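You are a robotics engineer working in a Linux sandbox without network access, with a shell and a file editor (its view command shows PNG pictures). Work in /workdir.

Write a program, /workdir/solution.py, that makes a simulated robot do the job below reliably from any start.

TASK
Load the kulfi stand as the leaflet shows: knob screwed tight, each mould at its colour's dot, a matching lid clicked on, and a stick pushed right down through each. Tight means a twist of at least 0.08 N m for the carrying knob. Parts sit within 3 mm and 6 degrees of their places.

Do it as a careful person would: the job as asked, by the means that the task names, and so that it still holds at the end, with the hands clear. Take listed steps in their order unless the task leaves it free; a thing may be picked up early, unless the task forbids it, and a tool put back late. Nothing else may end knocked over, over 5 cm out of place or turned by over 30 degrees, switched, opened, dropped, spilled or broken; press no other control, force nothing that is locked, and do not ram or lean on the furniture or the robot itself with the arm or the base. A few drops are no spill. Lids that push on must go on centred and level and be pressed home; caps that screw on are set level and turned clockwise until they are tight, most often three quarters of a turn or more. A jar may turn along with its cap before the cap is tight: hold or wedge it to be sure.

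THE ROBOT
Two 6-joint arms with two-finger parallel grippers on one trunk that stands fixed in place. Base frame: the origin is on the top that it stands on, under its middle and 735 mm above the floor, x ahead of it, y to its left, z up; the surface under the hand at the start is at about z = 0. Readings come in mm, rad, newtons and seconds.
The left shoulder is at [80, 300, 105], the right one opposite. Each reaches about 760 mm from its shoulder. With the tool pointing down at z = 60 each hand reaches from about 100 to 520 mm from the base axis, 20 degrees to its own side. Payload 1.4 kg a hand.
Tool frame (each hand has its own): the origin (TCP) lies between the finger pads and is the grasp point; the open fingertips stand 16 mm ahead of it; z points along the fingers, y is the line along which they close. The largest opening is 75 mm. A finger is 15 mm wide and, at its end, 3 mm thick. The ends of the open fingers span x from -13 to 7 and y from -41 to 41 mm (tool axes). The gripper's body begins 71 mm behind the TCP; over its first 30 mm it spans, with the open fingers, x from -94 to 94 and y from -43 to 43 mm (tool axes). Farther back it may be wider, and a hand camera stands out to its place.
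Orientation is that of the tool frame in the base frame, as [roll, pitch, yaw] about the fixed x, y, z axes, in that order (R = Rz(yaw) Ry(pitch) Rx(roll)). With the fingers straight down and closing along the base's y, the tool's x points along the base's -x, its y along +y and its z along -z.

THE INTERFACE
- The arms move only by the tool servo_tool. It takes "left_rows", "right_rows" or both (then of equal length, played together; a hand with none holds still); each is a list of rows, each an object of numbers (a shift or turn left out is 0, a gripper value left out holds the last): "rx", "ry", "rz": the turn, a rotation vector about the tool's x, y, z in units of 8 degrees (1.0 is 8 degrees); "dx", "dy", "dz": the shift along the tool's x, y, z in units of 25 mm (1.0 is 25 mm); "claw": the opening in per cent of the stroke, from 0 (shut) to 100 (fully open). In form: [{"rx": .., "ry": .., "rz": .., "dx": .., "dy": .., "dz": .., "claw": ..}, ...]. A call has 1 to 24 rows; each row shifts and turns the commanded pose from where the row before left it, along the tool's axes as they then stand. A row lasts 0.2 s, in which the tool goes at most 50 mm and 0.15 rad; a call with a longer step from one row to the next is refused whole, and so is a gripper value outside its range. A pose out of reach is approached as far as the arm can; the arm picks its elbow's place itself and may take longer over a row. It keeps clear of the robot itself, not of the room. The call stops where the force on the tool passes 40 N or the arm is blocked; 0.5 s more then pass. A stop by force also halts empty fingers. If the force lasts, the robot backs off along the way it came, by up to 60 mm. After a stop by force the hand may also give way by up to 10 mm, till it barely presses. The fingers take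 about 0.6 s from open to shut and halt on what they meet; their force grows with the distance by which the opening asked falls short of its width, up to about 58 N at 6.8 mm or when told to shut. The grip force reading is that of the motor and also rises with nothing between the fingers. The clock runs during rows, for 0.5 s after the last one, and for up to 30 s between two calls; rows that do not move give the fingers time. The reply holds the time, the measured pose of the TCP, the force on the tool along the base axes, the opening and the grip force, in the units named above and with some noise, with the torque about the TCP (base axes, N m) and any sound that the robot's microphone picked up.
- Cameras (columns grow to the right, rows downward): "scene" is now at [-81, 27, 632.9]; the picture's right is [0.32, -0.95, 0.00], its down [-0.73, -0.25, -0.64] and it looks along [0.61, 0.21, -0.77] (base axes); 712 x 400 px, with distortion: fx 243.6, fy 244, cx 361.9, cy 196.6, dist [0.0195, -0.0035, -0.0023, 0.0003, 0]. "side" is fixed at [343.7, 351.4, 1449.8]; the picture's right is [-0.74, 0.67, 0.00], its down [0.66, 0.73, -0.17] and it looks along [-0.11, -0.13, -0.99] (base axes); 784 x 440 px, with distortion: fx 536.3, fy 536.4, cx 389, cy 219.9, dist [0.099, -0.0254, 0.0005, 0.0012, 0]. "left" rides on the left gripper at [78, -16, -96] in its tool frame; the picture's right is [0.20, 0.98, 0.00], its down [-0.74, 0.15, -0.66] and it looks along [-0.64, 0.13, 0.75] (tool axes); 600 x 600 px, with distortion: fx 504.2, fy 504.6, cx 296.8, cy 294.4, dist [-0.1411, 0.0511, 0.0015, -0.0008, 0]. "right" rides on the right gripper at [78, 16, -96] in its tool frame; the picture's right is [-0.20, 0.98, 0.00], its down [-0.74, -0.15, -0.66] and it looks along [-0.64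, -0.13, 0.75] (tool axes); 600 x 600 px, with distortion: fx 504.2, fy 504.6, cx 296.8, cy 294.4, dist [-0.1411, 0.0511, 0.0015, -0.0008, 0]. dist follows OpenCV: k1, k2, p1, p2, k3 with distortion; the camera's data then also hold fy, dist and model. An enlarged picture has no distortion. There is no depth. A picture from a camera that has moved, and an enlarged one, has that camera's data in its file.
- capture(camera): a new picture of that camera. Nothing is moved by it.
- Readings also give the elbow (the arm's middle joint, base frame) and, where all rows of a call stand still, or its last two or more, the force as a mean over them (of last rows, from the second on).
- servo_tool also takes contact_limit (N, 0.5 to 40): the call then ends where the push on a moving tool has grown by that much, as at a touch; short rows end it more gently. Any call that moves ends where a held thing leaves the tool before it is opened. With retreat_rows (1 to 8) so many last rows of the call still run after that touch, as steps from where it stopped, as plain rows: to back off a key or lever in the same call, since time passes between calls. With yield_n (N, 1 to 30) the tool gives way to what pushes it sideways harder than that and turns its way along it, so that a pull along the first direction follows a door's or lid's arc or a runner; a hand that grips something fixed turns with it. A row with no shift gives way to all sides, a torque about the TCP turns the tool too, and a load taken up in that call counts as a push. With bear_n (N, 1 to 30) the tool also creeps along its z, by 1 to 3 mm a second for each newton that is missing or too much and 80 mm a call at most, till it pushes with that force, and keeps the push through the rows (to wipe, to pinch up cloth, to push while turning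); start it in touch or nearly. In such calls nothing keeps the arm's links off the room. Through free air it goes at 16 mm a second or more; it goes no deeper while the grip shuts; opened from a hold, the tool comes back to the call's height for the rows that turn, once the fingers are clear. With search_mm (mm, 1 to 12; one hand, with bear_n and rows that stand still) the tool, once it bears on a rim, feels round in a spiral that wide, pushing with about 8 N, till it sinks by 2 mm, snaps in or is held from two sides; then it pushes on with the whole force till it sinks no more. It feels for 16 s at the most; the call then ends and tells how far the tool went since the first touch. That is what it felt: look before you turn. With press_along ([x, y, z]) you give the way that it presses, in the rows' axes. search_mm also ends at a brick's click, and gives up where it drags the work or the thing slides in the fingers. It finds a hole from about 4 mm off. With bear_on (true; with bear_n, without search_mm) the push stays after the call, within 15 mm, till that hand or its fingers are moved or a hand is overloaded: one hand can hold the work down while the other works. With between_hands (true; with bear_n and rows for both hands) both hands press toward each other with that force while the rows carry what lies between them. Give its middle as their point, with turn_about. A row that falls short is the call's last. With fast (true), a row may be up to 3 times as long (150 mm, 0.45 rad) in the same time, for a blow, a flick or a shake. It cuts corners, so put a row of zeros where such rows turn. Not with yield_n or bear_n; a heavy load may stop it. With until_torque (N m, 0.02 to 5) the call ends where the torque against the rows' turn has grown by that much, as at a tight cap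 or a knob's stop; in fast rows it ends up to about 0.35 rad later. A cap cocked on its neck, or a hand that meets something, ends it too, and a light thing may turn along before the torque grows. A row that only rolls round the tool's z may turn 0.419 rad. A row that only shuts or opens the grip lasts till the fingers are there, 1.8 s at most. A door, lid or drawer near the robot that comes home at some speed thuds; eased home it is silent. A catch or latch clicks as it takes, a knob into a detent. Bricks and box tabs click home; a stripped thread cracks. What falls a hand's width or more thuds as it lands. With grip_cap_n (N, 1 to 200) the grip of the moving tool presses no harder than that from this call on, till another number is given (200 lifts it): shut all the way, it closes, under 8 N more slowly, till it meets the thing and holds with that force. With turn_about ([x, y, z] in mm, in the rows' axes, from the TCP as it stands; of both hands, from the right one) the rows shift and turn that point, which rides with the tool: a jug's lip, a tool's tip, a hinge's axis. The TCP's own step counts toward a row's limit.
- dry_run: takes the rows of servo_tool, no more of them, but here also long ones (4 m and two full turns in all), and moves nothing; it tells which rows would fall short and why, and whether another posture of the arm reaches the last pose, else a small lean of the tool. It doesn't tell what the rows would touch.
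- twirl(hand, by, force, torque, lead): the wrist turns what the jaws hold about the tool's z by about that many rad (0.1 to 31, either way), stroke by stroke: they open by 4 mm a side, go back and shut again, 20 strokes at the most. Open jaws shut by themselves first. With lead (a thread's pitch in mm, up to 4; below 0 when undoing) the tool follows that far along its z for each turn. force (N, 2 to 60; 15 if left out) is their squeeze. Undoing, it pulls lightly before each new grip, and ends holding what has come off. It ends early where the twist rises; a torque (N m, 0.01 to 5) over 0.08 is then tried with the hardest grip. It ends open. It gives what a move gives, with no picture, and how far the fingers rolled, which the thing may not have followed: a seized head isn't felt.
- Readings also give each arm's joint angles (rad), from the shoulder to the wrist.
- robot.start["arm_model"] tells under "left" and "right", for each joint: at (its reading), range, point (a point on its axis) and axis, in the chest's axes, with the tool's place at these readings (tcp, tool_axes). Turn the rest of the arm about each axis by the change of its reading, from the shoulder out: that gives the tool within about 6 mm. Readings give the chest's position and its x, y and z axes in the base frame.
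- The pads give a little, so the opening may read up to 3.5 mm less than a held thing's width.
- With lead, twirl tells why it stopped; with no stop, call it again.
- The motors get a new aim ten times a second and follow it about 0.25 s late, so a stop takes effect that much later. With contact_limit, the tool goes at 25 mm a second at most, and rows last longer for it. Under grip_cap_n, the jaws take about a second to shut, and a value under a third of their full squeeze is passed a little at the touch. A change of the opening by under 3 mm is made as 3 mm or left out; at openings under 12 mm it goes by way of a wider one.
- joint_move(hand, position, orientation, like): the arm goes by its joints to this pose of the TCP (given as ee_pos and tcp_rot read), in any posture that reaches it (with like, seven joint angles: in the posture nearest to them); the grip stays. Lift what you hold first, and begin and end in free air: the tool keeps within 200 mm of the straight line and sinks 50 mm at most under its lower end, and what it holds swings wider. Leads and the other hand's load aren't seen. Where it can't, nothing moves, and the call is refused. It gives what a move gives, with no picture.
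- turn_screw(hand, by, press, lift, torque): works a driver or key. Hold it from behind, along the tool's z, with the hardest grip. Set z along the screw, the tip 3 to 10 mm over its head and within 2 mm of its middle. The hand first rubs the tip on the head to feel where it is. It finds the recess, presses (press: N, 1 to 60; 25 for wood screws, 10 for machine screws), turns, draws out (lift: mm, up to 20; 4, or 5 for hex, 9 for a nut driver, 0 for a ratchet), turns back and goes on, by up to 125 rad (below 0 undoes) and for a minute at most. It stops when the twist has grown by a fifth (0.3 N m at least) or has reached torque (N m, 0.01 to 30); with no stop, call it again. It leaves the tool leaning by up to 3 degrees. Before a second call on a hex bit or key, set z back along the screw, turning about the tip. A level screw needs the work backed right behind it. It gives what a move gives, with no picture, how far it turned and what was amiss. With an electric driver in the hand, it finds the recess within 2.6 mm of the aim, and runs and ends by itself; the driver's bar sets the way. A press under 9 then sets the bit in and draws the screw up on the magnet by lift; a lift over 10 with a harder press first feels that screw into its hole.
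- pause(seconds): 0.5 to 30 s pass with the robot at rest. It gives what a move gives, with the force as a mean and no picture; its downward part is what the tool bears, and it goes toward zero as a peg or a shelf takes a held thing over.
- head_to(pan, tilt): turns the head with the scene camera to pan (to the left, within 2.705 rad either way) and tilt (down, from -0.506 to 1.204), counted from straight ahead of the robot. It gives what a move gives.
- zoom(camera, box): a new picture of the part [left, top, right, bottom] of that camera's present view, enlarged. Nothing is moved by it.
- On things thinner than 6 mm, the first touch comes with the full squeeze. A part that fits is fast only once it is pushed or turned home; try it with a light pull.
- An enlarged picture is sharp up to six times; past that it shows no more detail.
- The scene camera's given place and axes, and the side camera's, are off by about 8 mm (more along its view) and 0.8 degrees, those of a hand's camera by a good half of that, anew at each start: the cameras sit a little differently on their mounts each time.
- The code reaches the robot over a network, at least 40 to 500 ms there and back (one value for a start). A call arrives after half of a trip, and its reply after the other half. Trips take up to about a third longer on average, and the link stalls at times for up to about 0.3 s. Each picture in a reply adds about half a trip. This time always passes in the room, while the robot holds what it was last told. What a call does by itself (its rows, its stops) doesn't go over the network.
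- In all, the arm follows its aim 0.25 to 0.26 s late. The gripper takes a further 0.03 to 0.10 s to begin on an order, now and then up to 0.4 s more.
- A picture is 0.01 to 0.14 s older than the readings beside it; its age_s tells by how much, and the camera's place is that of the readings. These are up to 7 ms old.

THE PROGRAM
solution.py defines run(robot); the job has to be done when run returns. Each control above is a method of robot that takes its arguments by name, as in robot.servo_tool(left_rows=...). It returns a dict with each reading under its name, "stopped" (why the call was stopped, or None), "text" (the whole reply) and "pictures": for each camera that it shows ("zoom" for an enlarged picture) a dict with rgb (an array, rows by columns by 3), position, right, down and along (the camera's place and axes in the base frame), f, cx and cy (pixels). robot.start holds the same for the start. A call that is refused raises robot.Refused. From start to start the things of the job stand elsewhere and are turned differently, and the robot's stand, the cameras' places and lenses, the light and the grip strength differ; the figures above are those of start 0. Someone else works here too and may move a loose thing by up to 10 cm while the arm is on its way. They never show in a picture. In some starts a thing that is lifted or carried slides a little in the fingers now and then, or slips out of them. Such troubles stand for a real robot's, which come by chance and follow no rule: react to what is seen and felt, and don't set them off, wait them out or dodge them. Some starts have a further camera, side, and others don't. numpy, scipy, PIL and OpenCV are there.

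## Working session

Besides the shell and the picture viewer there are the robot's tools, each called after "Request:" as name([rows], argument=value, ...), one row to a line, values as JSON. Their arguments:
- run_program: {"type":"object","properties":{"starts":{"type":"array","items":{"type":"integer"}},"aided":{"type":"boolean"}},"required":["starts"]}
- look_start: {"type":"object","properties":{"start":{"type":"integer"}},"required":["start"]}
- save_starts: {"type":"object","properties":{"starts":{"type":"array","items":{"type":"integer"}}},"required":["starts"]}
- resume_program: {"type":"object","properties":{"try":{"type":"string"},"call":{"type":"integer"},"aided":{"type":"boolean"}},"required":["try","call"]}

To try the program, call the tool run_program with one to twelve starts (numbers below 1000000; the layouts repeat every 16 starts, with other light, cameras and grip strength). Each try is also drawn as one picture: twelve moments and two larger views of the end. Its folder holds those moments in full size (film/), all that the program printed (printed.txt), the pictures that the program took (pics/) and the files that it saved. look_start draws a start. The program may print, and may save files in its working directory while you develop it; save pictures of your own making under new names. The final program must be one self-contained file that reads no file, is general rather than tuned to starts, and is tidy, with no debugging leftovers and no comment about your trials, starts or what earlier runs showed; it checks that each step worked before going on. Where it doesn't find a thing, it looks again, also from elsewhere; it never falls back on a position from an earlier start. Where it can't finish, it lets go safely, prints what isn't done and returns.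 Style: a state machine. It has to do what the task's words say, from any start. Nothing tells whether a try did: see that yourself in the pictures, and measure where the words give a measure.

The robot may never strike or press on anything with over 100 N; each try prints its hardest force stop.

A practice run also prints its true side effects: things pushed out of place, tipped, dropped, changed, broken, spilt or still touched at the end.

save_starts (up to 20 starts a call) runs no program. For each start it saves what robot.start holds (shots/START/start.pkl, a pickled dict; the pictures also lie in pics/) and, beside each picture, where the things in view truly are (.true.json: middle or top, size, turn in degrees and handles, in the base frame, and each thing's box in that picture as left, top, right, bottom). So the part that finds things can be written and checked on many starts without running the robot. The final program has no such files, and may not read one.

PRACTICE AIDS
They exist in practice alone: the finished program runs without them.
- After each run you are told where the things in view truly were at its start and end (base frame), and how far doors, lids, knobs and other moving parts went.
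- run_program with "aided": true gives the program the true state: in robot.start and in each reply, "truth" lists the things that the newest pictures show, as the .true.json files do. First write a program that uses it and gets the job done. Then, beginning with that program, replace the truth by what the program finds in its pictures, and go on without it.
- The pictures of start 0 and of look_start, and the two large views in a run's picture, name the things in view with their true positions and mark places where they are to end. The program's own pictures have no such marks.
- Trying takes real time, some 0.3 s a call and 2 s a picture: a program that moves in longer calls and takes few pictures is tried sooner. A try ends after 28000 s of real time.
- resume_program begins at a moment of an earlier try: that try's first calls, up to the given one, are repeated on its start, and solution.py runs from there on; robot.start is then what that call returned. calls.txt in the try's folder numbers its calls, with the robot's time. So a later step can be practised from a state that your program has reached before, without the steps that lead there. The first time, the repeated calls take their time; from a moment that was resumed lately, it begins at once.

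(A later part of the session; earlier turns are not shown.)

Request:
resume_program(try="013_start2", call=88, aided=true)

```text
start 2: the program ran to its end; ended at 421 s after 143 calls; force stops 0; side effects: ks handle is still touched; picture: runs/014_start2/film.png
truly, at the start (base frame, mm): pista kulfi mould middle [262.0, 442.0, 57.0], turned -90.0 degrees; bamboo stick middle [208.0, -335.0, 70.0], turned -90.0 degrees; mango kulfi mould middle [188.0, 361.0, 57.0], turned -90.0 degrees; bamboo stick middle [278.0, -335.0, 70.0], turned -90.0 degrees; rose kulfi mould middle [337.0, 442.0, 57.0], turned -90.0 degrees; bamboo stick middle [348.0, -335.0, 70.0], turned -90.0 degrees; pista kulfi mould middle [338.0, 362.0, 57.0], turned -90.0 degrees; bamboo stick middle [228.0, -385.0, 70.0], turned -90.0 degrees; mango kulfi mould middle [187.0, 441.0, 57.0], turned -90.0 degrees; bamboo stick middle [298.0, -385.0, 70.0], turned -90.0 degrees; rose kulfi mould middle [263.0, 362.0, 57.0], turned -90.0 degrees; bamboo stick middle [368.0, -385.0, 70.0], turned -90.0 degrees; carrying knob middle [373.0, -70.0, 29.0], turned -90.0 degrees; mould lid middle [264.0, 187.0, 21.0], turned -90.0 degrees; mould lid middle [342.0, 272.0, 21.0], turned -90.0 degrees; mould lid middle [184.0, 271.0, 21.0], turned -90.0 degrees
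truly, at the end (base frame, mm): pista kulfi mould middle [262.0, 442.0, 57.0], turned -90.0 degrees; bamboo stick middle [208.0, -335.0, 70.0], turned -90.0 degrees; mango kulfi mould middle [188.0, 361.0, 57.0], turned -90.0 degrees; bamboo stick middle [278.0, -335.0, 70.0], turned -90.0 degrees; rose kulfi mould middle [337.0, 442.0, 57.0], turned -90.0 degrees; bamboo stick middle [348.0, -335.0, 70.0], turned -90.0 degrees; pista kulfi mould middle [338.0, 362.0, 57.0], turned -90.0 degrees; bamboo stick middle [228.0, -385.0, 70.0], turned -90.0 degrees; mango kulfi mould middle [187.0, 441.0, 57.0], turned -90.0 degrees; bamboo stick middle [298.0, -385.0, 70.0], turned -90.0 degrees; rose kulfi mould middle [263.0, 362.0, 57.0], turned -90.0 degrees; bamboo stick middle [368.0, -385.0, 70.0], turned -90.0 degrees; carrying knob middle [283.0, -189.0, 147.0], turned -94.0 degrees; mould lid middle [264.0, 187.0, 21.0], turned -90.0 degrees; mould lid middle [342.0, 272.0, 21.0], turned -90.0 degrees; mould lid middle [184.0, 271.0, 21.0], turned -90.0 degrees
```

```bash
cd /workdir && wc -l src/*.py && ls runs | tail -5
```

```text
   84 src/a_head.py
   69 src/b_kin.py
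  396 src/c_vis.py
  125 src/d_room.py
  285 src/e_arm.py
   81 src/f_cal.py
  179 src/g_look.py
  153 src/h_hand.py
  174 src/z_job.py
 1546 total
011_start2
012_start2
012_start9
013_start2
014_start2
```

```bash
cd /workdir && cat src/a_head.py src/z_job.py
```

```text
"""Load the kulfi stand: knob, moulds, lids and sticks, in the leaflet's order.

Both arms are first calibrated against the stand with their hand cameras. The left hand
brings moulds and lids to a free spot of the table, and the right hand fits them.
Every part is measured by fitting its outline to a picture: before it is taken, while it
is held, and after it is let go. Lengths are in mm and angles in rad, in the base frame.
"""
from dataclasses import dataclass

import cv2
import numpy as np
from scipy.optimize import least_squares
from scipy.spatial.transform import Rotation

UP = np.array([0.0, 0.0, 1.0])
DEG = np.pi / 180
FLAVOURS = ["pink", "green", "orange"]
# Hue and its leeway in degrees, and the least saturation.
TINTS = {"pink": (335, 34, 0.09), "green": (112, 42, 0.08), "orange": (29, 21, 0.22),
         "wood": (34, 18, 0.22), "table": (210, 26, 0.1)}

BOARD = 12.0            # top of the two boards
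HOLDER = 42.0           # top of the mould rack and of the stick block
DECK = 64.0             # the stand's plate with the dots and rings
POST_TOP = 142.8        # end of the stand's threaded stud
KNOB_SEAT = 131.6       # shoulder that the knob is screwed down on
MOULD_SEAT = 19.0       # foot of a mould in the stand
LID_SEAT = 79.0         # a lid's lower edge over the foot of its mould
STICK_SEAT = 15.0       # a stick's lower end over the foot of its mould
DOT_CIRCLE = 29.0
RING_CIRCLE = 66.0


class Trouble(Exception):
    """A step did not work; the job goes on after a fresh look."""


# ---------------------------------------------------------------- geometry

def unit(v):
    return v / np.linalg.norm(v, axis=-1, keepdims=True)


def turn(vector):
    return Rotation.from_rotvec(vector).as_matrix()


def heading(angle):
    """Level unit vectors at these azimuths."""
    return np.stack([np.cos(angle), np.sin(angle), np.zeros_like(angle)], -1)


def lean(axis):
    """The angle between an axis and the vertical."""
    return float(np.arccos(np.clip(axis[2], -1, 1)))


def swing(a, b):
    """The shortest rotation that takes direction a to direction b."""
    normal = np.cross(a, b)
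    size = np.linalg.norm(normal)
    if size < 1e-9:
        return np.eye(3) if a @ b > 0 else np.diag([1.0, -1.0, -1.0])
    return turn(normal / size * np.arctan2(size, a @ b))


def tool_frame(azimuth, tilt):
    """Tool axes with a level closing line and fingers that lean by tilt toward the azimuth."""
    azimuth, tilt = np.broadcast_arrays(np.asarray(azimuth, float), np.asarray(tilt, float))
    ahead, sin, cos = heading(azimuth), np.sin(tilt)[..., None], np.cos(tilt)[..., None]
    x, z = -ahead * cos - UP * sin, ahead * sin - UP * cos
    return np.stack([x, np.cross(z, x), z], -1)


def angle_between(a, b):
    """The angle of the rotation between two sets of axes."""
    return np.arccos(np.clip(((a * b).sum((-2, -1)) - 1) / 2, -1, 1))


def gap(a, b):
    """The level distance between two points."""
    return float(np.hypot(a[0] - b[0], a[1] - b[1]))


# ---------------------------------------------------------------- the job

class Job:
    """The state machine. Each state is a method that returns the next state, or None at the end."""

    def __init__(self, robot):
        self.robot, self.room = robot, Room()
        self.left, self.right = self.arms = [Arm(robot, hand, self.room) for hand in ("left", "right")]
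        self.left.other, self.right.other = self.right, self.left
        self.eyes = Eyes(robot, self.room, self.arms)
        self.hands = Hands(self.room, self.eyes)

    def run(self):
        state = self.survey
        while state:
            LOG('STATE', state.__name__)  #dev
            state = state()

    def park(self, arm):
        """Hold the hand high over its own side, out of the other arm's way."""
        side = np.sign(arm.chain.base[1])
        place = arm.chain.base + heading(side * 35 * DEG) * 210 + UP * 205
        if np.linalg.norm(arm.pose[0] - place) > 20:
            arm.travel(arm.postures(place, tool_frame(side * 35 * DEG, 20 * DEG))[0])

    def survey(self):
        """Find the stand and most parts with the scene camera."""
        head, room = self.eyes.head, self.room
        for arm in self.arms:
            tcp, frame = arm.pose
            outward = unit((tcp - arm.chain.base) * [1, 1, 0])
            arm.slide(tcp + UP * 25, frame)
            arm.slide(tcp * [1, 1, 0] + UP * 185, turn(np.cross(outward, UP) * 14 * DEG) @ frame)
        self.robot.head_to(pan=0.0, tilt=1.0)
        head.look(np.array([280.0, 0, 0]), 900)
        room.stand = self.eyes.stand_in(head.look(np.array([280.0, -150, DECK]), 420), (280, -150), 220)
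        view = head.look(room.stand.origin, 220)
        self.eyes.calibration.add(view, STAND, self.eyes.stand_in(view, room.stand.origin, 30))
        self.eyes.calibration.solve()
        room.note_fixtures()
        views = [head.look(np.array([270.0, y, 40]), 360) for y in (100, 340)]
        for view in views:
            room.note_table(view)
            for shape in (LID, MOULD, KNOB):
                self.eyes.discover(view, shape)
        room.note_fixtures()
        return self.calibrate

    def calibrate(self):
        """Look at the stand from several sides with each hand, and work out the arms' errors."""
        room, eyes = self.room, self.eyes
        for arm, sides in ((self.right, ((0, 15), (-55, 10), (-30, 30), (30, 32), (65, 12), (20, 5))),
                           (self.left, ((0, 12), (-30, 25), (30, 15)))):
            self.park(arm.other)
            ahead = np.arctan2(*(room.stand.origin - arm.chain.base)[1::-1])
            for side, tilt in sides:
                if eyes.vantage(arm, room.stand.origin, ahead + side * DEG, tilt * DEG):
                    view = arm.look(room.stand.origin + 10 * UP, 200)
                    pose = eyes.stand_in(view, room.stand.origin, 70)
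                    if pose:
                        eyes.calibration.add(view, STAND, pose)
        eyes.calibration.solve()
        return self.inventory

    def inventory(self):
        """Find all parts from near by, and refine the calibration with them."""
        room, eyes = self.room, self.eyes
        for arm, shapes, places in (
                (self.left, (LID, MOULD), ((-40, 210, 0), (-15, 270, 25), (-10, 160, -50), (15, 260, -25),
                                           (35, 290, 20), (55, 190, 45), (10, 220, 60))),
                (self.right, (KNOB, STICK), ((38, 370, -30), (38, 370, 20), (0, 170, -40), (-10, 250, 10), (-20, 180, 30)))):
            self.park(arm.other)
            for bearing, reach, side in places:
                point = arm.chain.base + heading(bearing * DEG) * reach + UP * 50
                if not eyes.vantage(arm, point, (bearing + side) * DEG):
                    continue
                eyes.calibration.add_fingers(arm)
                view = arm.look(point, 400)
                for part in eyes.review(view, shapes, 25):
                    if part.shape is not STICK and part.pose.support > 0.65 and lean(part.pose.axis) < 6 * DEG:
                        eyes.calibration.add(view, part, part.pose)
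                eyes.calibration.solve()
                view.eye, view.frame = arm.camera(arm.reading, arm.errors)
                for shape in shapes:
                    eyes.discover(view, shape)
                    if shape in (LID, MOULD):
                        eyes.discover(view, shape, usual=False)
        eyes.calibration.solve(0.7)
        room.note_fixtures()
        TRUTH(self)  #dev
        return self.knob

    def spare(self, shape, colour):
        """The part of this kind to be fitted next."""
        loose = [part for part in self.room.all(shape) if part.colour == colour and not part.done and not part.lost]
        if not loose:
            raise Trouble(f"no {colour} {shape.name} is in sight")
        return min(loose, key=lambda part: gap(part.pose.origin, self.right.chain.base))

    def free_spot(self):
        """A bare spot of the table that both hands reach."""
        places = grid_around(np.array([220.0, 20, 0]), 130, 10)
        reach = np.max([np.linalg.norm(places - arm.chain.base, axis=1) for arm in self.arms], 0)
        free = np.minimum(self.room.elbow_room(places), self.room.distance(places + 10 * UP, beyond=80.0) - 15)
        return places[np.argmax(4 * np.minimum(free, 55) - np.maximum(reach, 340) - 0.2 * np.abs(places[:, 0] - 210))]

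    def fetch(self, part):
        """Get the part into the right hand, by way of the left one if it is too far off."""
        if gap(part.pose.origin, self.right.chain.base) > 430 or lean(part.pose.axis) > 50 * DEG:
            self.hands.take(self.left, part)
            self.hands.set_down(self.left, self.free_spot())
        self.park(self.left)
        self.hands.take(self.right, part)

    def open_rings(self, shape):
        """The rings that still lack a part of this shape, the farthest first."""
        rings = [ring for ring in range(6) if not (part := self.room.in_ring(shape, ring)) or not part.done]
        return sorted(rings, key=lambda ring: -gap(self.room.stand.world(STAND.rings[ring]), self.right.chain.base))

    def knob(self):
        arm, hands, room = self.right, self.hands, self.room
        knob = self.spare(KNOB, "black")
        self.fetch(knob)
        hands.bring(arm, room.seat(KNOB, None), POST_TOP - KNOB_SEAT + 5, [])
        self.eyes.check_stand(arm, room.stand.origin)
        seat = room.seat(KNOB, None)
        arm.settle(*hands.aim(arm, seat.raised(POST_TOP - KNOB_SEAT + 3)))
        hands.inspect(arm)
        arm.creep(*hands.aim(arm, seat.raised(POST_TOP - KNOB_SEAT - 4)))
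        hands.inspect(arm)
        arm.creep(*hands.aim(arm, seat.raised(4)))
        hands.inspect(arm)
        for _ in range(16):
            tcp, frame = arm.pose
            angle = min(arm.reading[5] + 100 * DEG, 170 * DEG)
            stopped = arm.slide(tcp - UP * (angle / (2 * np.pi) + 0.3), turn(-UP * angle) @ frame, until_torque=0.25)
            LOG('stroke', angle_between(frame, arm.pose[1]) / DEG, angle / DEG)  #dev
            if stopped:
                arm.read(self.robot.pause(seconds=1))
            arm.load = None
            arm.jaws(44)
            tcp, frame = arm.pose
            back = min(85 * DEG - arm.reading[5], 170 * DEG)
            arm.slide(tcp, turn(UP * back) @ frame)
            hands.sight(arm, knob, 4, (3, 6, 3 * DEG))
            arm.settle(knob.pose.at(19.5), swing(arm.pose[1][:, 2], -knob.pose.axis) @ arm.pose[1])
            arm.jaws(0, grip_cap_n=25)
        return None
        knob.done = True
        return self.mould

    def mould(self):
        arm, hands, room = self.right, self.hands, self.room
        ring = self.open_rings(MOULD)[0]
        mould = self.spare(MOULD, STAND.COLOURS[ring])
        self.fetch(mould)
        hover = DECK + 8 - MOULD_SEAT
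        hands.bring(arm, room.seat(MOULD, ring), hover, [])
        self.eyes.check_stand(arm, room.stand.world(STAND.rings[ring] * 0.7))
        seat = room.seat(MOULD, ring)
        arm.settle(*hands.aim(arm, seat.raised(hover - 4)), within=1)
        arm.creep(*hands.aim(arm, seat.raised(12)))
        arm.settle(*hands.aim(arm, seat.raised(12)), within=0.8)
        LOG('short', arm.creep(*hands.aim(arm, seat.raised(-4))))  #dev
        hands.let_go(arm, 35)
        mould.ring = ring
        hands.sight(arm, mould, 4, (3, 5, 2 * DEG))
        LOG('seated', seat.local(mould.pose.origin), seat.local(mould.pose.at(90)))  #dev
        mould.done = True
        return self.mould if self.open_rings(MOULD) else None


def run(robot):
    Job(robot).run()
```

```bash
cd /workdir && cat src/b_kin.py src/c_vis.py
```

```text
# ---------------------------------------------------------------- kinematics

class Chain:
    """The six joints of an arm as turns about z, y, y, y, x and z from a square posture."""

    JOINTS = [0, 1, 3, 4, 5, 6]
    SQUARE = np.array([0, 0, 1, 1, 1, 0]) * np.pi / 2
    AXES = np.eye(3)[[2, 1, 1, 1, 0, 2]]
    TOOL = np.diag([-1.0, 1.0, -1.0])

    def __init__(self, model, chest):
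        points = np.array(model["point"])[self.JOINTS] + chest
        axes = unit(np.array(model["axis"])[self.JOINTS])
        tcp = np.array(model["tcp"]) + chest
        for i, change in enumerate(self.SQUARE - np.array(model["at"])[self.JOINTS]):
            rotation = turn(axes[i] * change)
            tcp = rotation @ (tcp - points[i]) + points[i]
            points[i + 1:] = (points[i + 1:] - points[i]) @ rotation.T + points[i]
            axes[i + 1:] = axes[i + 1:] @ rotation.T
        self.signs = np.sign((axes * self.AXES).sum(1))
        limits = self.angles(np.array(model["range"]).T)
        self.low, self.high = limits.min(0), limits.max(0)
        self.base = points[0] * [1, 1, 0]
        wrist = np.array([points[5, 0], self.base[1], points[4, 2]])
        self.hand = self.TOOL @ (tcp - wrist)
        # The joints in the arm's plane, as complex numbers: outward + 1j * upward.
        plane = [complex(p[0] - self.base[0], p[2]) for p in (*points[1:4], wrist)]
        self.shoulder, self.links = plane[0], np.diff(plane)

    def angles(self, readings):
        return (np.asarray(readings)[..., self.JOINTS] - self.SQUARE) * self.signs

    def forward(self, q):
        """The TCP and tool axes for one posture or an array of postures."""
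        q = np.asarray(q)
        frame = np.eye(3)
        for axis, angle in zip((0, 1, 4, 5), (q[..., 0], q[..., 1:4].sum(-1), q[..., 4], q[..., 5])):
            frame = frame @ turn(angle[..., None] * self.AXES[axis])
        frame = frame @ self.TOOL
        return self.joints(q)[..., 3, :] + frame @ self.hand, frame

    def joints(self, q):
        """Shoulder, elbow, the wrist's two joints, and the far end of the wrist's motor."""
        links = np.r_[self.links, 55.0] * np.exp(-1j * np.cumsum(q[..., 1:4], -1)[..., [0, 1, 2, 2]])
        plane = self.shoulder + np.cumsum(np.concatenate([0 * links[..., :1], links], -1), -1)
        return self.base + heading(q[..., :1]) * plane.real[..., None] + UP * plane.imag[..., None]

    def inverse(self, tcp, frame):
        """The elbow-up posture for each pose; NaN where the arm is too short."""
        wrist = tcp - frame @ self.hand - self.base
        yaw = np.arctan2(wrist[..., 1], wrist[..., 0])
        m = turn(-yaw[..., None] * UP) @ frame @ self.TOOL
        pitch = np.arctan2(m[..., 0, 2], m[..., 2, 2])
        reach = (np.hypot(wrist[..., 0], wrist[..., 1]) + 1j * wrist[..., 2]
                 - self.links[2] * np.exp(-1j * pitch) - self.shoulder)
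        upper, fore = np.abs(self.links[:2])
        with np.errstate(invalid="ignore"):
            bend = np.arccos((np.abs(reach) ** 2 - upper ** 2 - fore ** 2) / (2 * upper * fore))
        elbow = bend + np.angle(self.links[1] / self.links[0])
        shoulder = np.angle((self.links[0] + self.links[1] * np.exp(-1j * elbow)) * reach.conj())
        return np.stack([yaw, shoulder, elbow, pitch - shoulder - elbow,
                         np.arcsin(np.clip(-m[..., 1, 2], -1, 1)),
                         np.arctan2(m[..., 1, 0], m[..., 1, 1])], -1)

    def slack(self, q):
        """How far each posture is from the nearest joint limit; negative beyond it."""
        return np.nan_to_num(np.minimum(q - self.low, self.high - q), nan=-9).min(-1)


# ---------------------------------------------------------------- pictures

def camera_pose(picture):
    axes = np.column_stack([picture["right"], picture["down"], picture["along"]])
    return np.array(picture["position"], float), Rotation.from_matrix(axes).as_matrix()


def sample(image, pixels):
    """The image's values at an array of sub-pixel places; zero outside."""
    flat = np.clip(pixels, -9, 9999).reshape(-1, 2).astype(np.float32)
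    grid = np.pad(flat, ((0, -len(flat) % 256 or 256), (0, 0))).reshape(-1, 256, 2)
    values = cv2.remap(image, grid, None, cv2.INTER_LINEAR)
    return values.reshape(grid.size // 2, -1)[:len(flat)].reshape(pixels.shape[:-1] + image.shape[2:])


def edge_field(image, blur):
    """Edge strength over the grain, as a vector at twice the edge normal's angle."""
    image = cv2.GaussianBlur(image, (0, 0), blur)
    gx, gy = cv2.Scharr(image, -1, 1, 0) / 32, cv2.Scharr(image, -1, 0, 1) / 32
    field = np.dstack([(gx * gx - gy * gy).sum(2), (2 * gx * gy).sum(2)])
    size = np.sqrt(np.linalg.norm(field, axis=2, keepdims=True))
    return field / (size + 1e-3) / max(np.median(size), 0.35)


def doubled(normals):
    x, y = normals[..., 0], normals[..., 1]
    return np.stack([x * x - y * y, 2 * x * y], -1)


FINGER_Z = [-70, -50, -37, -20, 0, 16]
FINGER_BACK, FINGER_FRONT = [-94, -64, -49, -35, -18.5, -5], [12, 11, 10, 8, 6.5, 6]
FINGER_THICK = [35, 33, 23, 10, 5, 3]


def behind_fingers(points, eye, opening):
    """Which points the fingers hide from eye, all in the tool frame."""
    z = np.arange(-70.0, 18, 3)
    share = (z - eye[2]) / np.maximum(points[..., 2:] - eye[2], 1e-6)
    x = eye[0] + share * (points[..., :1] - eye[0])
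    y = np.abs(eye[1] + share * (points[..., 1:2] - eye[1])) - opening / 2
    inside = ((x > np.interp(z, FINGER_Z, FINGER_BACK) - 2) & (x < np.interp(z, FINGER_Z, FINGER_FRONT) + 2)
              & ((y > 0) | (z < -69)) & (y < np.interp(z, FINGER_Z, FINGER_THICK) + 2))
    return (inside & (share < 0.97)).any(-1)


class View:
    """An undistorted picture with its camera's pose, its edges and its colours."""

    def __init__(self, picture, eye, frame, hides=None):
        self.rgb = np.ascontiguousarray(picture["rgb"])
        self.focal, self.centre = picture["f"], np.array([picture["cx"], picture["cy"]])
        self.eye, self.frame, self.hides = eye, frame, hides
        self.tones = np.sqrt(self.rgb.astype(np.float32) * 255)
        self.edges = edge_field(self.tones, 1.0)
        self.coarse = {}
        smooth = cv2.GaussianBlur(self.rgb, (0, 0), 1.0).astype(np.float32) / 255
        self.hue, self.saturation, self.value = cv2.split(cv2.cvtColor(smooth, cv2.COLOR_RGB2HSV))
        self.masks = {}

    def depth(self, points):
        return np.maximum((points - self.eye) @ self.frame[:, 2], 1.0)

    def project(self, points):
        across = (points - self.eye) @ self.frame[:, :2]
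        return across / self.depth(points)[..., None] * self.focal + self.centre

    def covers(self, points, border=3):
        pixels = self.project(points)
        size = np.array(self.rgb.shape[1::-1])
        return ((pixels > border) & (pixels < size - 1 - border)).all(-1)

    def shows(self, points):
        """Which points are in the picture and not behind the fingers."""
        seen = self.covers(points)
        return seen if self.hides is None else seen & ~self.hides(points)

    def normals(self, points, tangents):
        along = self.project(points + 0.05 * tangents) - self.project(points)
        return unit(along[..., ::-1] * [1, -1] + 1e-12)

    def mask(self, colour):
        """How well each pixel has this colour, from 0 to 1."""
        if colour not in self.masks:
            if colour == "black":
                mask = np.clip((0.42 - self.value) / 0.12, 0, 1) * (self.saturation * self.value < 0.09)
            elif colour == "any":
                mask = np.max([self.mask(name) for name in FLAVOURS], 0)
            else:
                hue, width, palest = TINTS[colour]
                off = np.abs((self.hue - hue + 180) % 360 - 180)
                mask = (np.clip((width - off) / 6, 0, 1) * (self.value > 0.1)
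                        * np.clip((self.saturation - palest) / 0.12, 0, 1))
            self.masks[colour] = mask.astype(np.float32)
        return self.masks[colour]

    def paint(self, colour, points):
        return sample(self.mask(colour), self.project(points))

    def rough_edges(self, points, normals, grain):
        """Edge evidence from 0 to 1 for outlines that may be off by about grain mm."""
        level = max(0, int(round(2 * np.log2(grain * self.focal / self.depth(points).mean()))))
        shrink = 2 ** (-level / 2)
        if level not in self.coarse:
            small = cv2.resize(self.tones, None, fx=shrink, fy=shrink, interpolation=cv2.INTER_AREA)
            field = edge_field(small, 0.8)
            self.coarse[level] = field / (np.linalg.norm(field, axis=2, keepdims=True) + 4)
        field = sample(self.coarse[level], (self.project(points) + 0.5) * shrink - 0.5)
        return (field * doubled(normals)).sum(-1)

    def nearest_edges(self, pixels, normals, reach):
        """For each outline point the offset along its normal to the likeliest edge, and a weight."""
        steps = np.arange(-np.ceil(reach.max()) - 2, np.ceil(reach.max()) + 3)
        field = sample(self.edges, pixels[:, None] + normals[:, None] * steps[:, None])
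        strength = (field * doubled(normals)[:, None]).sum(-1)
        before, middle, after = strength[:, :-2], strength[:, 1:-1], strength[:, 2:]
        peak = (middle >= before) & (middle > after) & (middle > 1.5)
        offset = steps[1:-1] + 0.5 * (before - after) / np.minimum(before - 2 * middle + after, -1e-6)
        nearness = np.exp(-0.5 * (offset / reach[:, None]) ** 2) * (np.abs(offset) < 1.5 * reach[:, None])
        merit = np.where(peak, middle / (np.abs(middle) + 6) * nearness, 0)
        best = np.arange(len(pixels)), merit.argmax(1)
        found = merit[best] > 0
        return np.where(found, offset[best], 0), found * np.clip((middle[best] - 1) / 4, 0, 1)


# ---------------------------------------------------------------- shapes

def circle(radius, height, count, centre=(0, 0, 0)):
    """Points and tangents of a level circle."""
    angles = np.arange(count) * 2 * np.pi / count
    return heading(angles) * radius + UP * height + centre, heading(angles + np.pi / 2)


class Turned:
    """A part that is round about its z axis, given by the corners of its half section.

    rims are the corners that show as edges, sides the slopes that show as silhouettes,
    and skin two circles that have the part's colour.
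    """

    spins = (0.0,)

    def __init__(self, name, colour, section, rims, sides, skin):
        self.name, self.colour, self.sides = name, colour, sides
        self.radius, self.height = np.max(section, 0)
        self.middle = UP * self.height / 2
        rings = [circle(r, h, int(np.clip(4 * r, 16, 64))) for r, h in rims]
        points, tangents = (np.vstack(part) for part in zip(*rings))
        self.points = points * self.bulge(points)
        ahead = points + 0.01 * tangents
        self.tangents = unit(ahead * self.bulge(ahead) - self.points)
        self.skin = np.vstack([circle(r, h, 6)[0] for r, h in skin])
        self.hull = np.vstack([circle(r, h, 4 + int(r / 2))[0] for (r0, h0), (r1, h1) in sides
                               for r, h in np.linspace((r0, h0), (r1, h1), 2 + int((h1 - h0) / 12))])
        solid = np.zeros((int(self.height * 10) + 21, int(self.radius * 10) + 11), np.uint8)
        corners = [(round(r * 10) if r else -9, round(h * 10) + 10) for r, h in section]
        cv2.fillPoly(solid, [np.array(corners, np.int32)], 1)
        self.solid = cv2.erode(solid, np.ones((5, 5), np.uint8))

    def bulge(self, points):
        """The factors by which the real surface lies out from the round one."""
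        return 1.0

    def contains(self, points):
        points = points / self.bulge(points)
        row = np.clip(points[..., 2] * 10 + 10.5, 0, self.solid.shape[0] - 1).astype(int)
        column = np.minimum(np.hypot(points[..., 0], points[..., 1]) * 10 + 0.5, self.solid.shape[1] - 1)
        return self.solid[row, column.astype(int)] > 0

    def outline(self, eye):
        """Points and tangents of the rims and silhouettes seen from eye, in the part's frame."""
        points, tangents = [self.points], [self.tangents]
        for (r0, h0), (r1, h1) in self.sides:
            cosine = (r0 + (r1 - r0) / (h1 - h0) * (eye[2] - h0)) / max(np.hypot(eye[0], eye[1]), 1e-6)
            count = max(4, int((h1 - h0) / 2))
            for sign in (-1, 1) if abs(cosine) < 1 else ():
                out = heading(np.arctan2(eye[1], eye[0]) + sign * np.arccos(cosine))
                start, run = out * r0 + UP * h0, out * (r1 - r0) + UP * (h1 - h0)
                line = start + np.outer((np.arange(count) + 0.5) / count, run)
                points.append(line * self.bulge(line))
                tangents.append(np.tile(unit(run), (count, 1)))
        points, tangents = np.vstack(points), np.vstack(tangents)
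        rays = points[:, None] + unit(eye - points)[:, None] * np.geomspace(0.6, 110, 24)[:, None]
        seen = ~self.contains(rays).any(1)
        return points[seen], tangents[seen]


class Lobed(Turned):
    """The knob, whose head has eight lobes."""

    spins = (0.0, 15 * DEG, 30 * DEG)

    def bulge(self, points):
        wave = np.cos(8 * np.arctan2(points[..., 1:2], points[..., :1])) * (points[..., 2:] > 17.5)
        return 1 + wave * [0.049, 0.049, 0]


class StandShape:
    """The stand's deck: six dots and six rings, about the point where the post leaves it."""

    name = "stand"
    middle = np.zeros(3)
    COLOURS = FLAVOURS * 2

    def __init__(self):
        spokes = heading(np.arange(6) * np.pi / 3)
        self.dots, self.rings = spokes * DOT_CIRCLE, spokes * RING_CIRCLE
        circles = [circle(9.45, 0, 36, dot) for dot in self.dots]
        circles += [circle(r, -0.5, 30, ring) for ring in self.rings for r in (19.3, 25.5)]
        circles += [circle(41.8, 0, 36), circle(93.7, -45, 48), circle(1.8, 78.8, 12)]
        self.points, self.tangents = (np.vstack(part) for part in zip(*circles))

    def outline(self, eye):
        return self.points, self.tangents


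class FingerShape:
    """The silhouettes of the wide open fingertips, in the tool frame."""

    name = "fingers"
    middle = np.zeros(3)
    spins = (0.0,)
    LINES = [((-4, 0, 16), (4.8, 0, 16)), ((-6.2, 0, 14.8), (-22, 0, -4.2)), ((6, 3, 13.5), (6, 6.6, -9)),
             ((6, 1.1, 15.7), (6, 2.3, 15.7))]

    def __init__(self):
        lines = [np.linspace(a, b, 14) + [0, 37.45, 0] for a, b in self.LINES]
        lines += [line * [1, -1, 1] for line in lines]
        self.points = np.vstack(lines)
        self.tangents = np.vstack([unit(np.gradient(line, axis=0)) for line in lines])

    def outline(self, eye):
        return self.points, self.tangents


LID = Turned(
    "lid", "any",
    [(4.15, 11), (22, 11), (22, 0), (24.5, 0), (24.5, 13), (9, 13), (9, 18), (6.6, 18), (4.15, 15.5)],
    rims=[(24.5, 0), (24.5, 13), (9, 13), (9, 18), (6.6, 18), (4.15, 15.5)],
    sides=[((24.5, 0), (24.5, 13))], skin=[(14, 12), (21, 7)])
MOULD = Turned(
    "mould", "any",
    [(0, 0), (12.2, 0), (20.8, 74.5), (20.8, 90), (19.6, 90), (19.6, 88), (7.2, 88), (4.4, 85.1),
     (4.4, 10), (0, 10)],
    rims=[(12.2, 0), (20.8, 90), (19.6, 90), (19.5, 88), (7.2, 88), (4.4, 85.1)],
    sides=[((12.2, 0), (20.8, 74.5)), ((20.8, 74.5), (20.8, 90))], skin=[(16, 84), (12, 60)])
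KNOB = Lobed(
    "knob", "black",
    [(0, 0), (8, 0), (8, 18), (14.35, 18), (14.35, 31), (11.45, 34), (0, 34)],
    rims=[(8, 0), (14.35, 18), (14.35, 31), (11.45, 34)],
    sides=[((8, 0), (8, 17)), ((14.35, 18), (14.35, 31))], skin=[(9, 25), (4, 10)])
STICK = Turned(
    "stick", "wood",
    [(0, 0), (2.2, 0), (3.5, 2.5), (3.5, 112.5), (2.2, 115), (0, 115)],
    rims=[(2.2, 0), (3.5, 2.5), (2.2, 115)],
    sides=[((3.5, 2.5), (3.5, 112.5))], skin=[(1, 92), (1, 110)])
STAND = StandShape()
FINGERS = FingerShape()


@dataclass
class Pose:
    """Where a shape is: its origin, its axes, and how much of its outline the picture bore out."""

    origin: np.ndarray
    frame: np.ndarray
    support: float = 0.0

    @property
    def axis(self):
        return self.frame[:, 2]

    def at(self, height):
        return self.origin + self.axis * height

    def raised(self, height):
        return Pose(self.origin + UP * height, self.frame)

    def world(self, points):
        return points @ self.frame.T + self.origin

    def local(self, points):
        return (points - self.origin) @ self.frame


def carried(hold, tcp, frame):
    """The pose of a part that lies at hold in a tool with this pose."""
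    return Pose(tcp + frame @ hold.origin, frame @ hold.frame, hold.support)


def upright(origin):
    return Pose(np.array(origin, float), np.eye(3))


def visible_outline(view, shape, pose, hidden):
    points, tangents = shape.outline(pose.local(view.eye))
    points, tangents = pose.world(points), tangents @ pose.frame.T
    seen = view.shows(points)
    if hidden is not None:
        seen &= ~hidden(points, view.eye)
    return points[seen], tangents[seen]


def fit(views, shape, guess, spread, hidden=None, reaches=(2.5, 1.8, 1.2, 0.8, 0.5, 0.4), start=None):
    """Move a shape from the guess until its outline lies on the edges of the views.

    spread tells how far the guess is trusted: level and upward in mm, and the lean in rad.
    hidden(points, eye) tells which points other things cover.
    """
    spin = spread[2] if shape is FINGERS else 1.0
    trust = np.diag(1 / np.array([spread[0], spread[0], spread[1], spread[2], spread[2], spin]) ** 2)
    pose = start or guess
    moved = np.r_[pose.world(shape.middle) - guess.world(shape.middle), np.cross(guess.axis, pose.axis)]
    for reach in reaches:
        pivot, columns = pose.world(shape.middle), []
        for view in views:
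            points, tangents = visible_outline(view, shape, pose, hidden)
            if len(points) < 12:
                continue
            pixels, normals = view.project(points), view.normals(points, tangents)
            scale = view.focal / view.depth(points)
            offsets, weights = view.nearest_edges(pixels, normals, np.maximum(reach * scale, 1.2))
            inward = -(normals * (pixels - view.centre)).sum(1) / view.focal
            slopes = np.column_stack([normals, inward]) @ view.frame.T
            columns.append((np.hstack([slopes, np.cross(points - pivot, slopes)]),
                            offsets / scale, weights, np.maximum(0.3, 1 / scale)))
        if not columns:
            return Pose(guess.origin, guess.frame, 0.0)
        slopes, offsets, weights, tolerance = (np.concatenate(part) for part in zip(*columns))
        step = np.zeros(6)
        for _ in range(4):
            misses = (offsets - slopes @ step) / np.maximum(reach / 2, tolerance / 2)
            weighted = slopes.T * (weights / (1 + misses ** 2) / (2 * tolerance) ** 2)
            step = np.linalg.solve(weighted @ slopes + trust, weighted @ offsets - trust @ moved)
        moved += step
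        rotation = turn(step[3:])
        support = np.mean(weights * (np.abs(offsets - slopes @ step) < tolerance))
        pose = Pose(pivot + step[:3] + rotation @ (pose.origin - pivot), rotation @ pose.frame, support)
    return pose


def best_fit(view, shape, guess, spread, hidden=None):
    """A fit that starts afresh from places near by while it may have caught neighbouring edges."""
    starts = [Pose(guess.origin, guess.frame @ turn(UP * spin)) for spin in shape.spins]
    best = max((fit([view], shape, start, spread, hidden) for start in starts), key=lambda p: p.support)
    outward = best.origin - view.eye
    for nudge in (view.frame[:, 1] * 1.4, outward * 0.04, view.frame[:, 0] * 1.4):
        for origin in (best.origin + nudge, best.origin - nudge):
            if 0.25 < best.support < 0.85:
                other = fit([view], shape, guess, spread, hidden, (1.2, 0.8, 0.6, 0.4), Pose(origin, best.frame))
                best = max(best, other, key=lambda p: p.support)
    return best


def grid_around(centre, radius, step):
    line = np.arange(-np.ceil(radius / step), np.ceil(radius / step) + 1) * step
    x, y = (a.ravel() for a in np.meshgrid(line, line))
    return (np.column_stack([x, y, 0 * x]) + centre)[np.hypot(x, y) <= radius + step / 2]


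def scan(view, shape, frame, places, hidden=None):
    """A rough score from 0 to 1 for the shape with these axes and its origin at each place."""
    scores = np.zeros(len(places))
    skin = shape.skin @ frame.T
    likely = np.flatnonzero(view.paint(shape.colour, places[:, None] + skin[::5]).max(1) > 0.3)
    likely = likely[view.paint(shape.colour, places[likely, None] + skin).mean(1) > 0.4]
    tiles = np.unique((places[likely, :2] - places[:, :2].min(0)) // 40, axis=0, return_inverse=True)[1]
    for tile in np.unique(tiles):
        members = likely[tiles.ravel() == tile]
        middle = Pose(places[members].mean(0), frame)
        points, tangents = visible_outline(view, shape, middle, hidden)
        if len(points) < 30:
            continue
        shifted = points + (places[members] - middle.origin)[:, None]
        evidence = view.rough_edges(shifted, view.normals(points, tangents), 1.2)
        scores[members] = evidence.sum(1) / (len(points) + 20)
    return scores


def find_stand(view, centre, radius):
    """The stand's pose from its coloured dots, or None."""
    places = grid_around(np.array([centre[0], centre[1], DECK]), radius, 4.0)
    best, guess = 0.0, None
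    for yaw in np.arange(0, np.pi, 8 * DEG):
        frame = turn(UP * yaw)
        score = np.zeros(len(places))
        for dot, colour in zip(STAND.dots @ frame.T, STAND.COLOURS):
            score += view.paint(colour, places[:, None] + dot + circle(5, 0, 3)[0]).mean(1)
            score -= view.paint(colour, places[:, None] + dot * [[0.3], [1.6]]).mean(1)
        if score.max() > best:
            best, guess = score.max(), Pose(places[score.argmax()], frame)
    if best < 2.2:
        return None
    pose = fit([view], STAND, guess, (30, 30, 8 * DEG), reaches=(5, 4, 3, 2.5, 2, 1.5, 1, 0.7, 0.5, 0.4))
    return pose if pose.support > 0.4 else None
```

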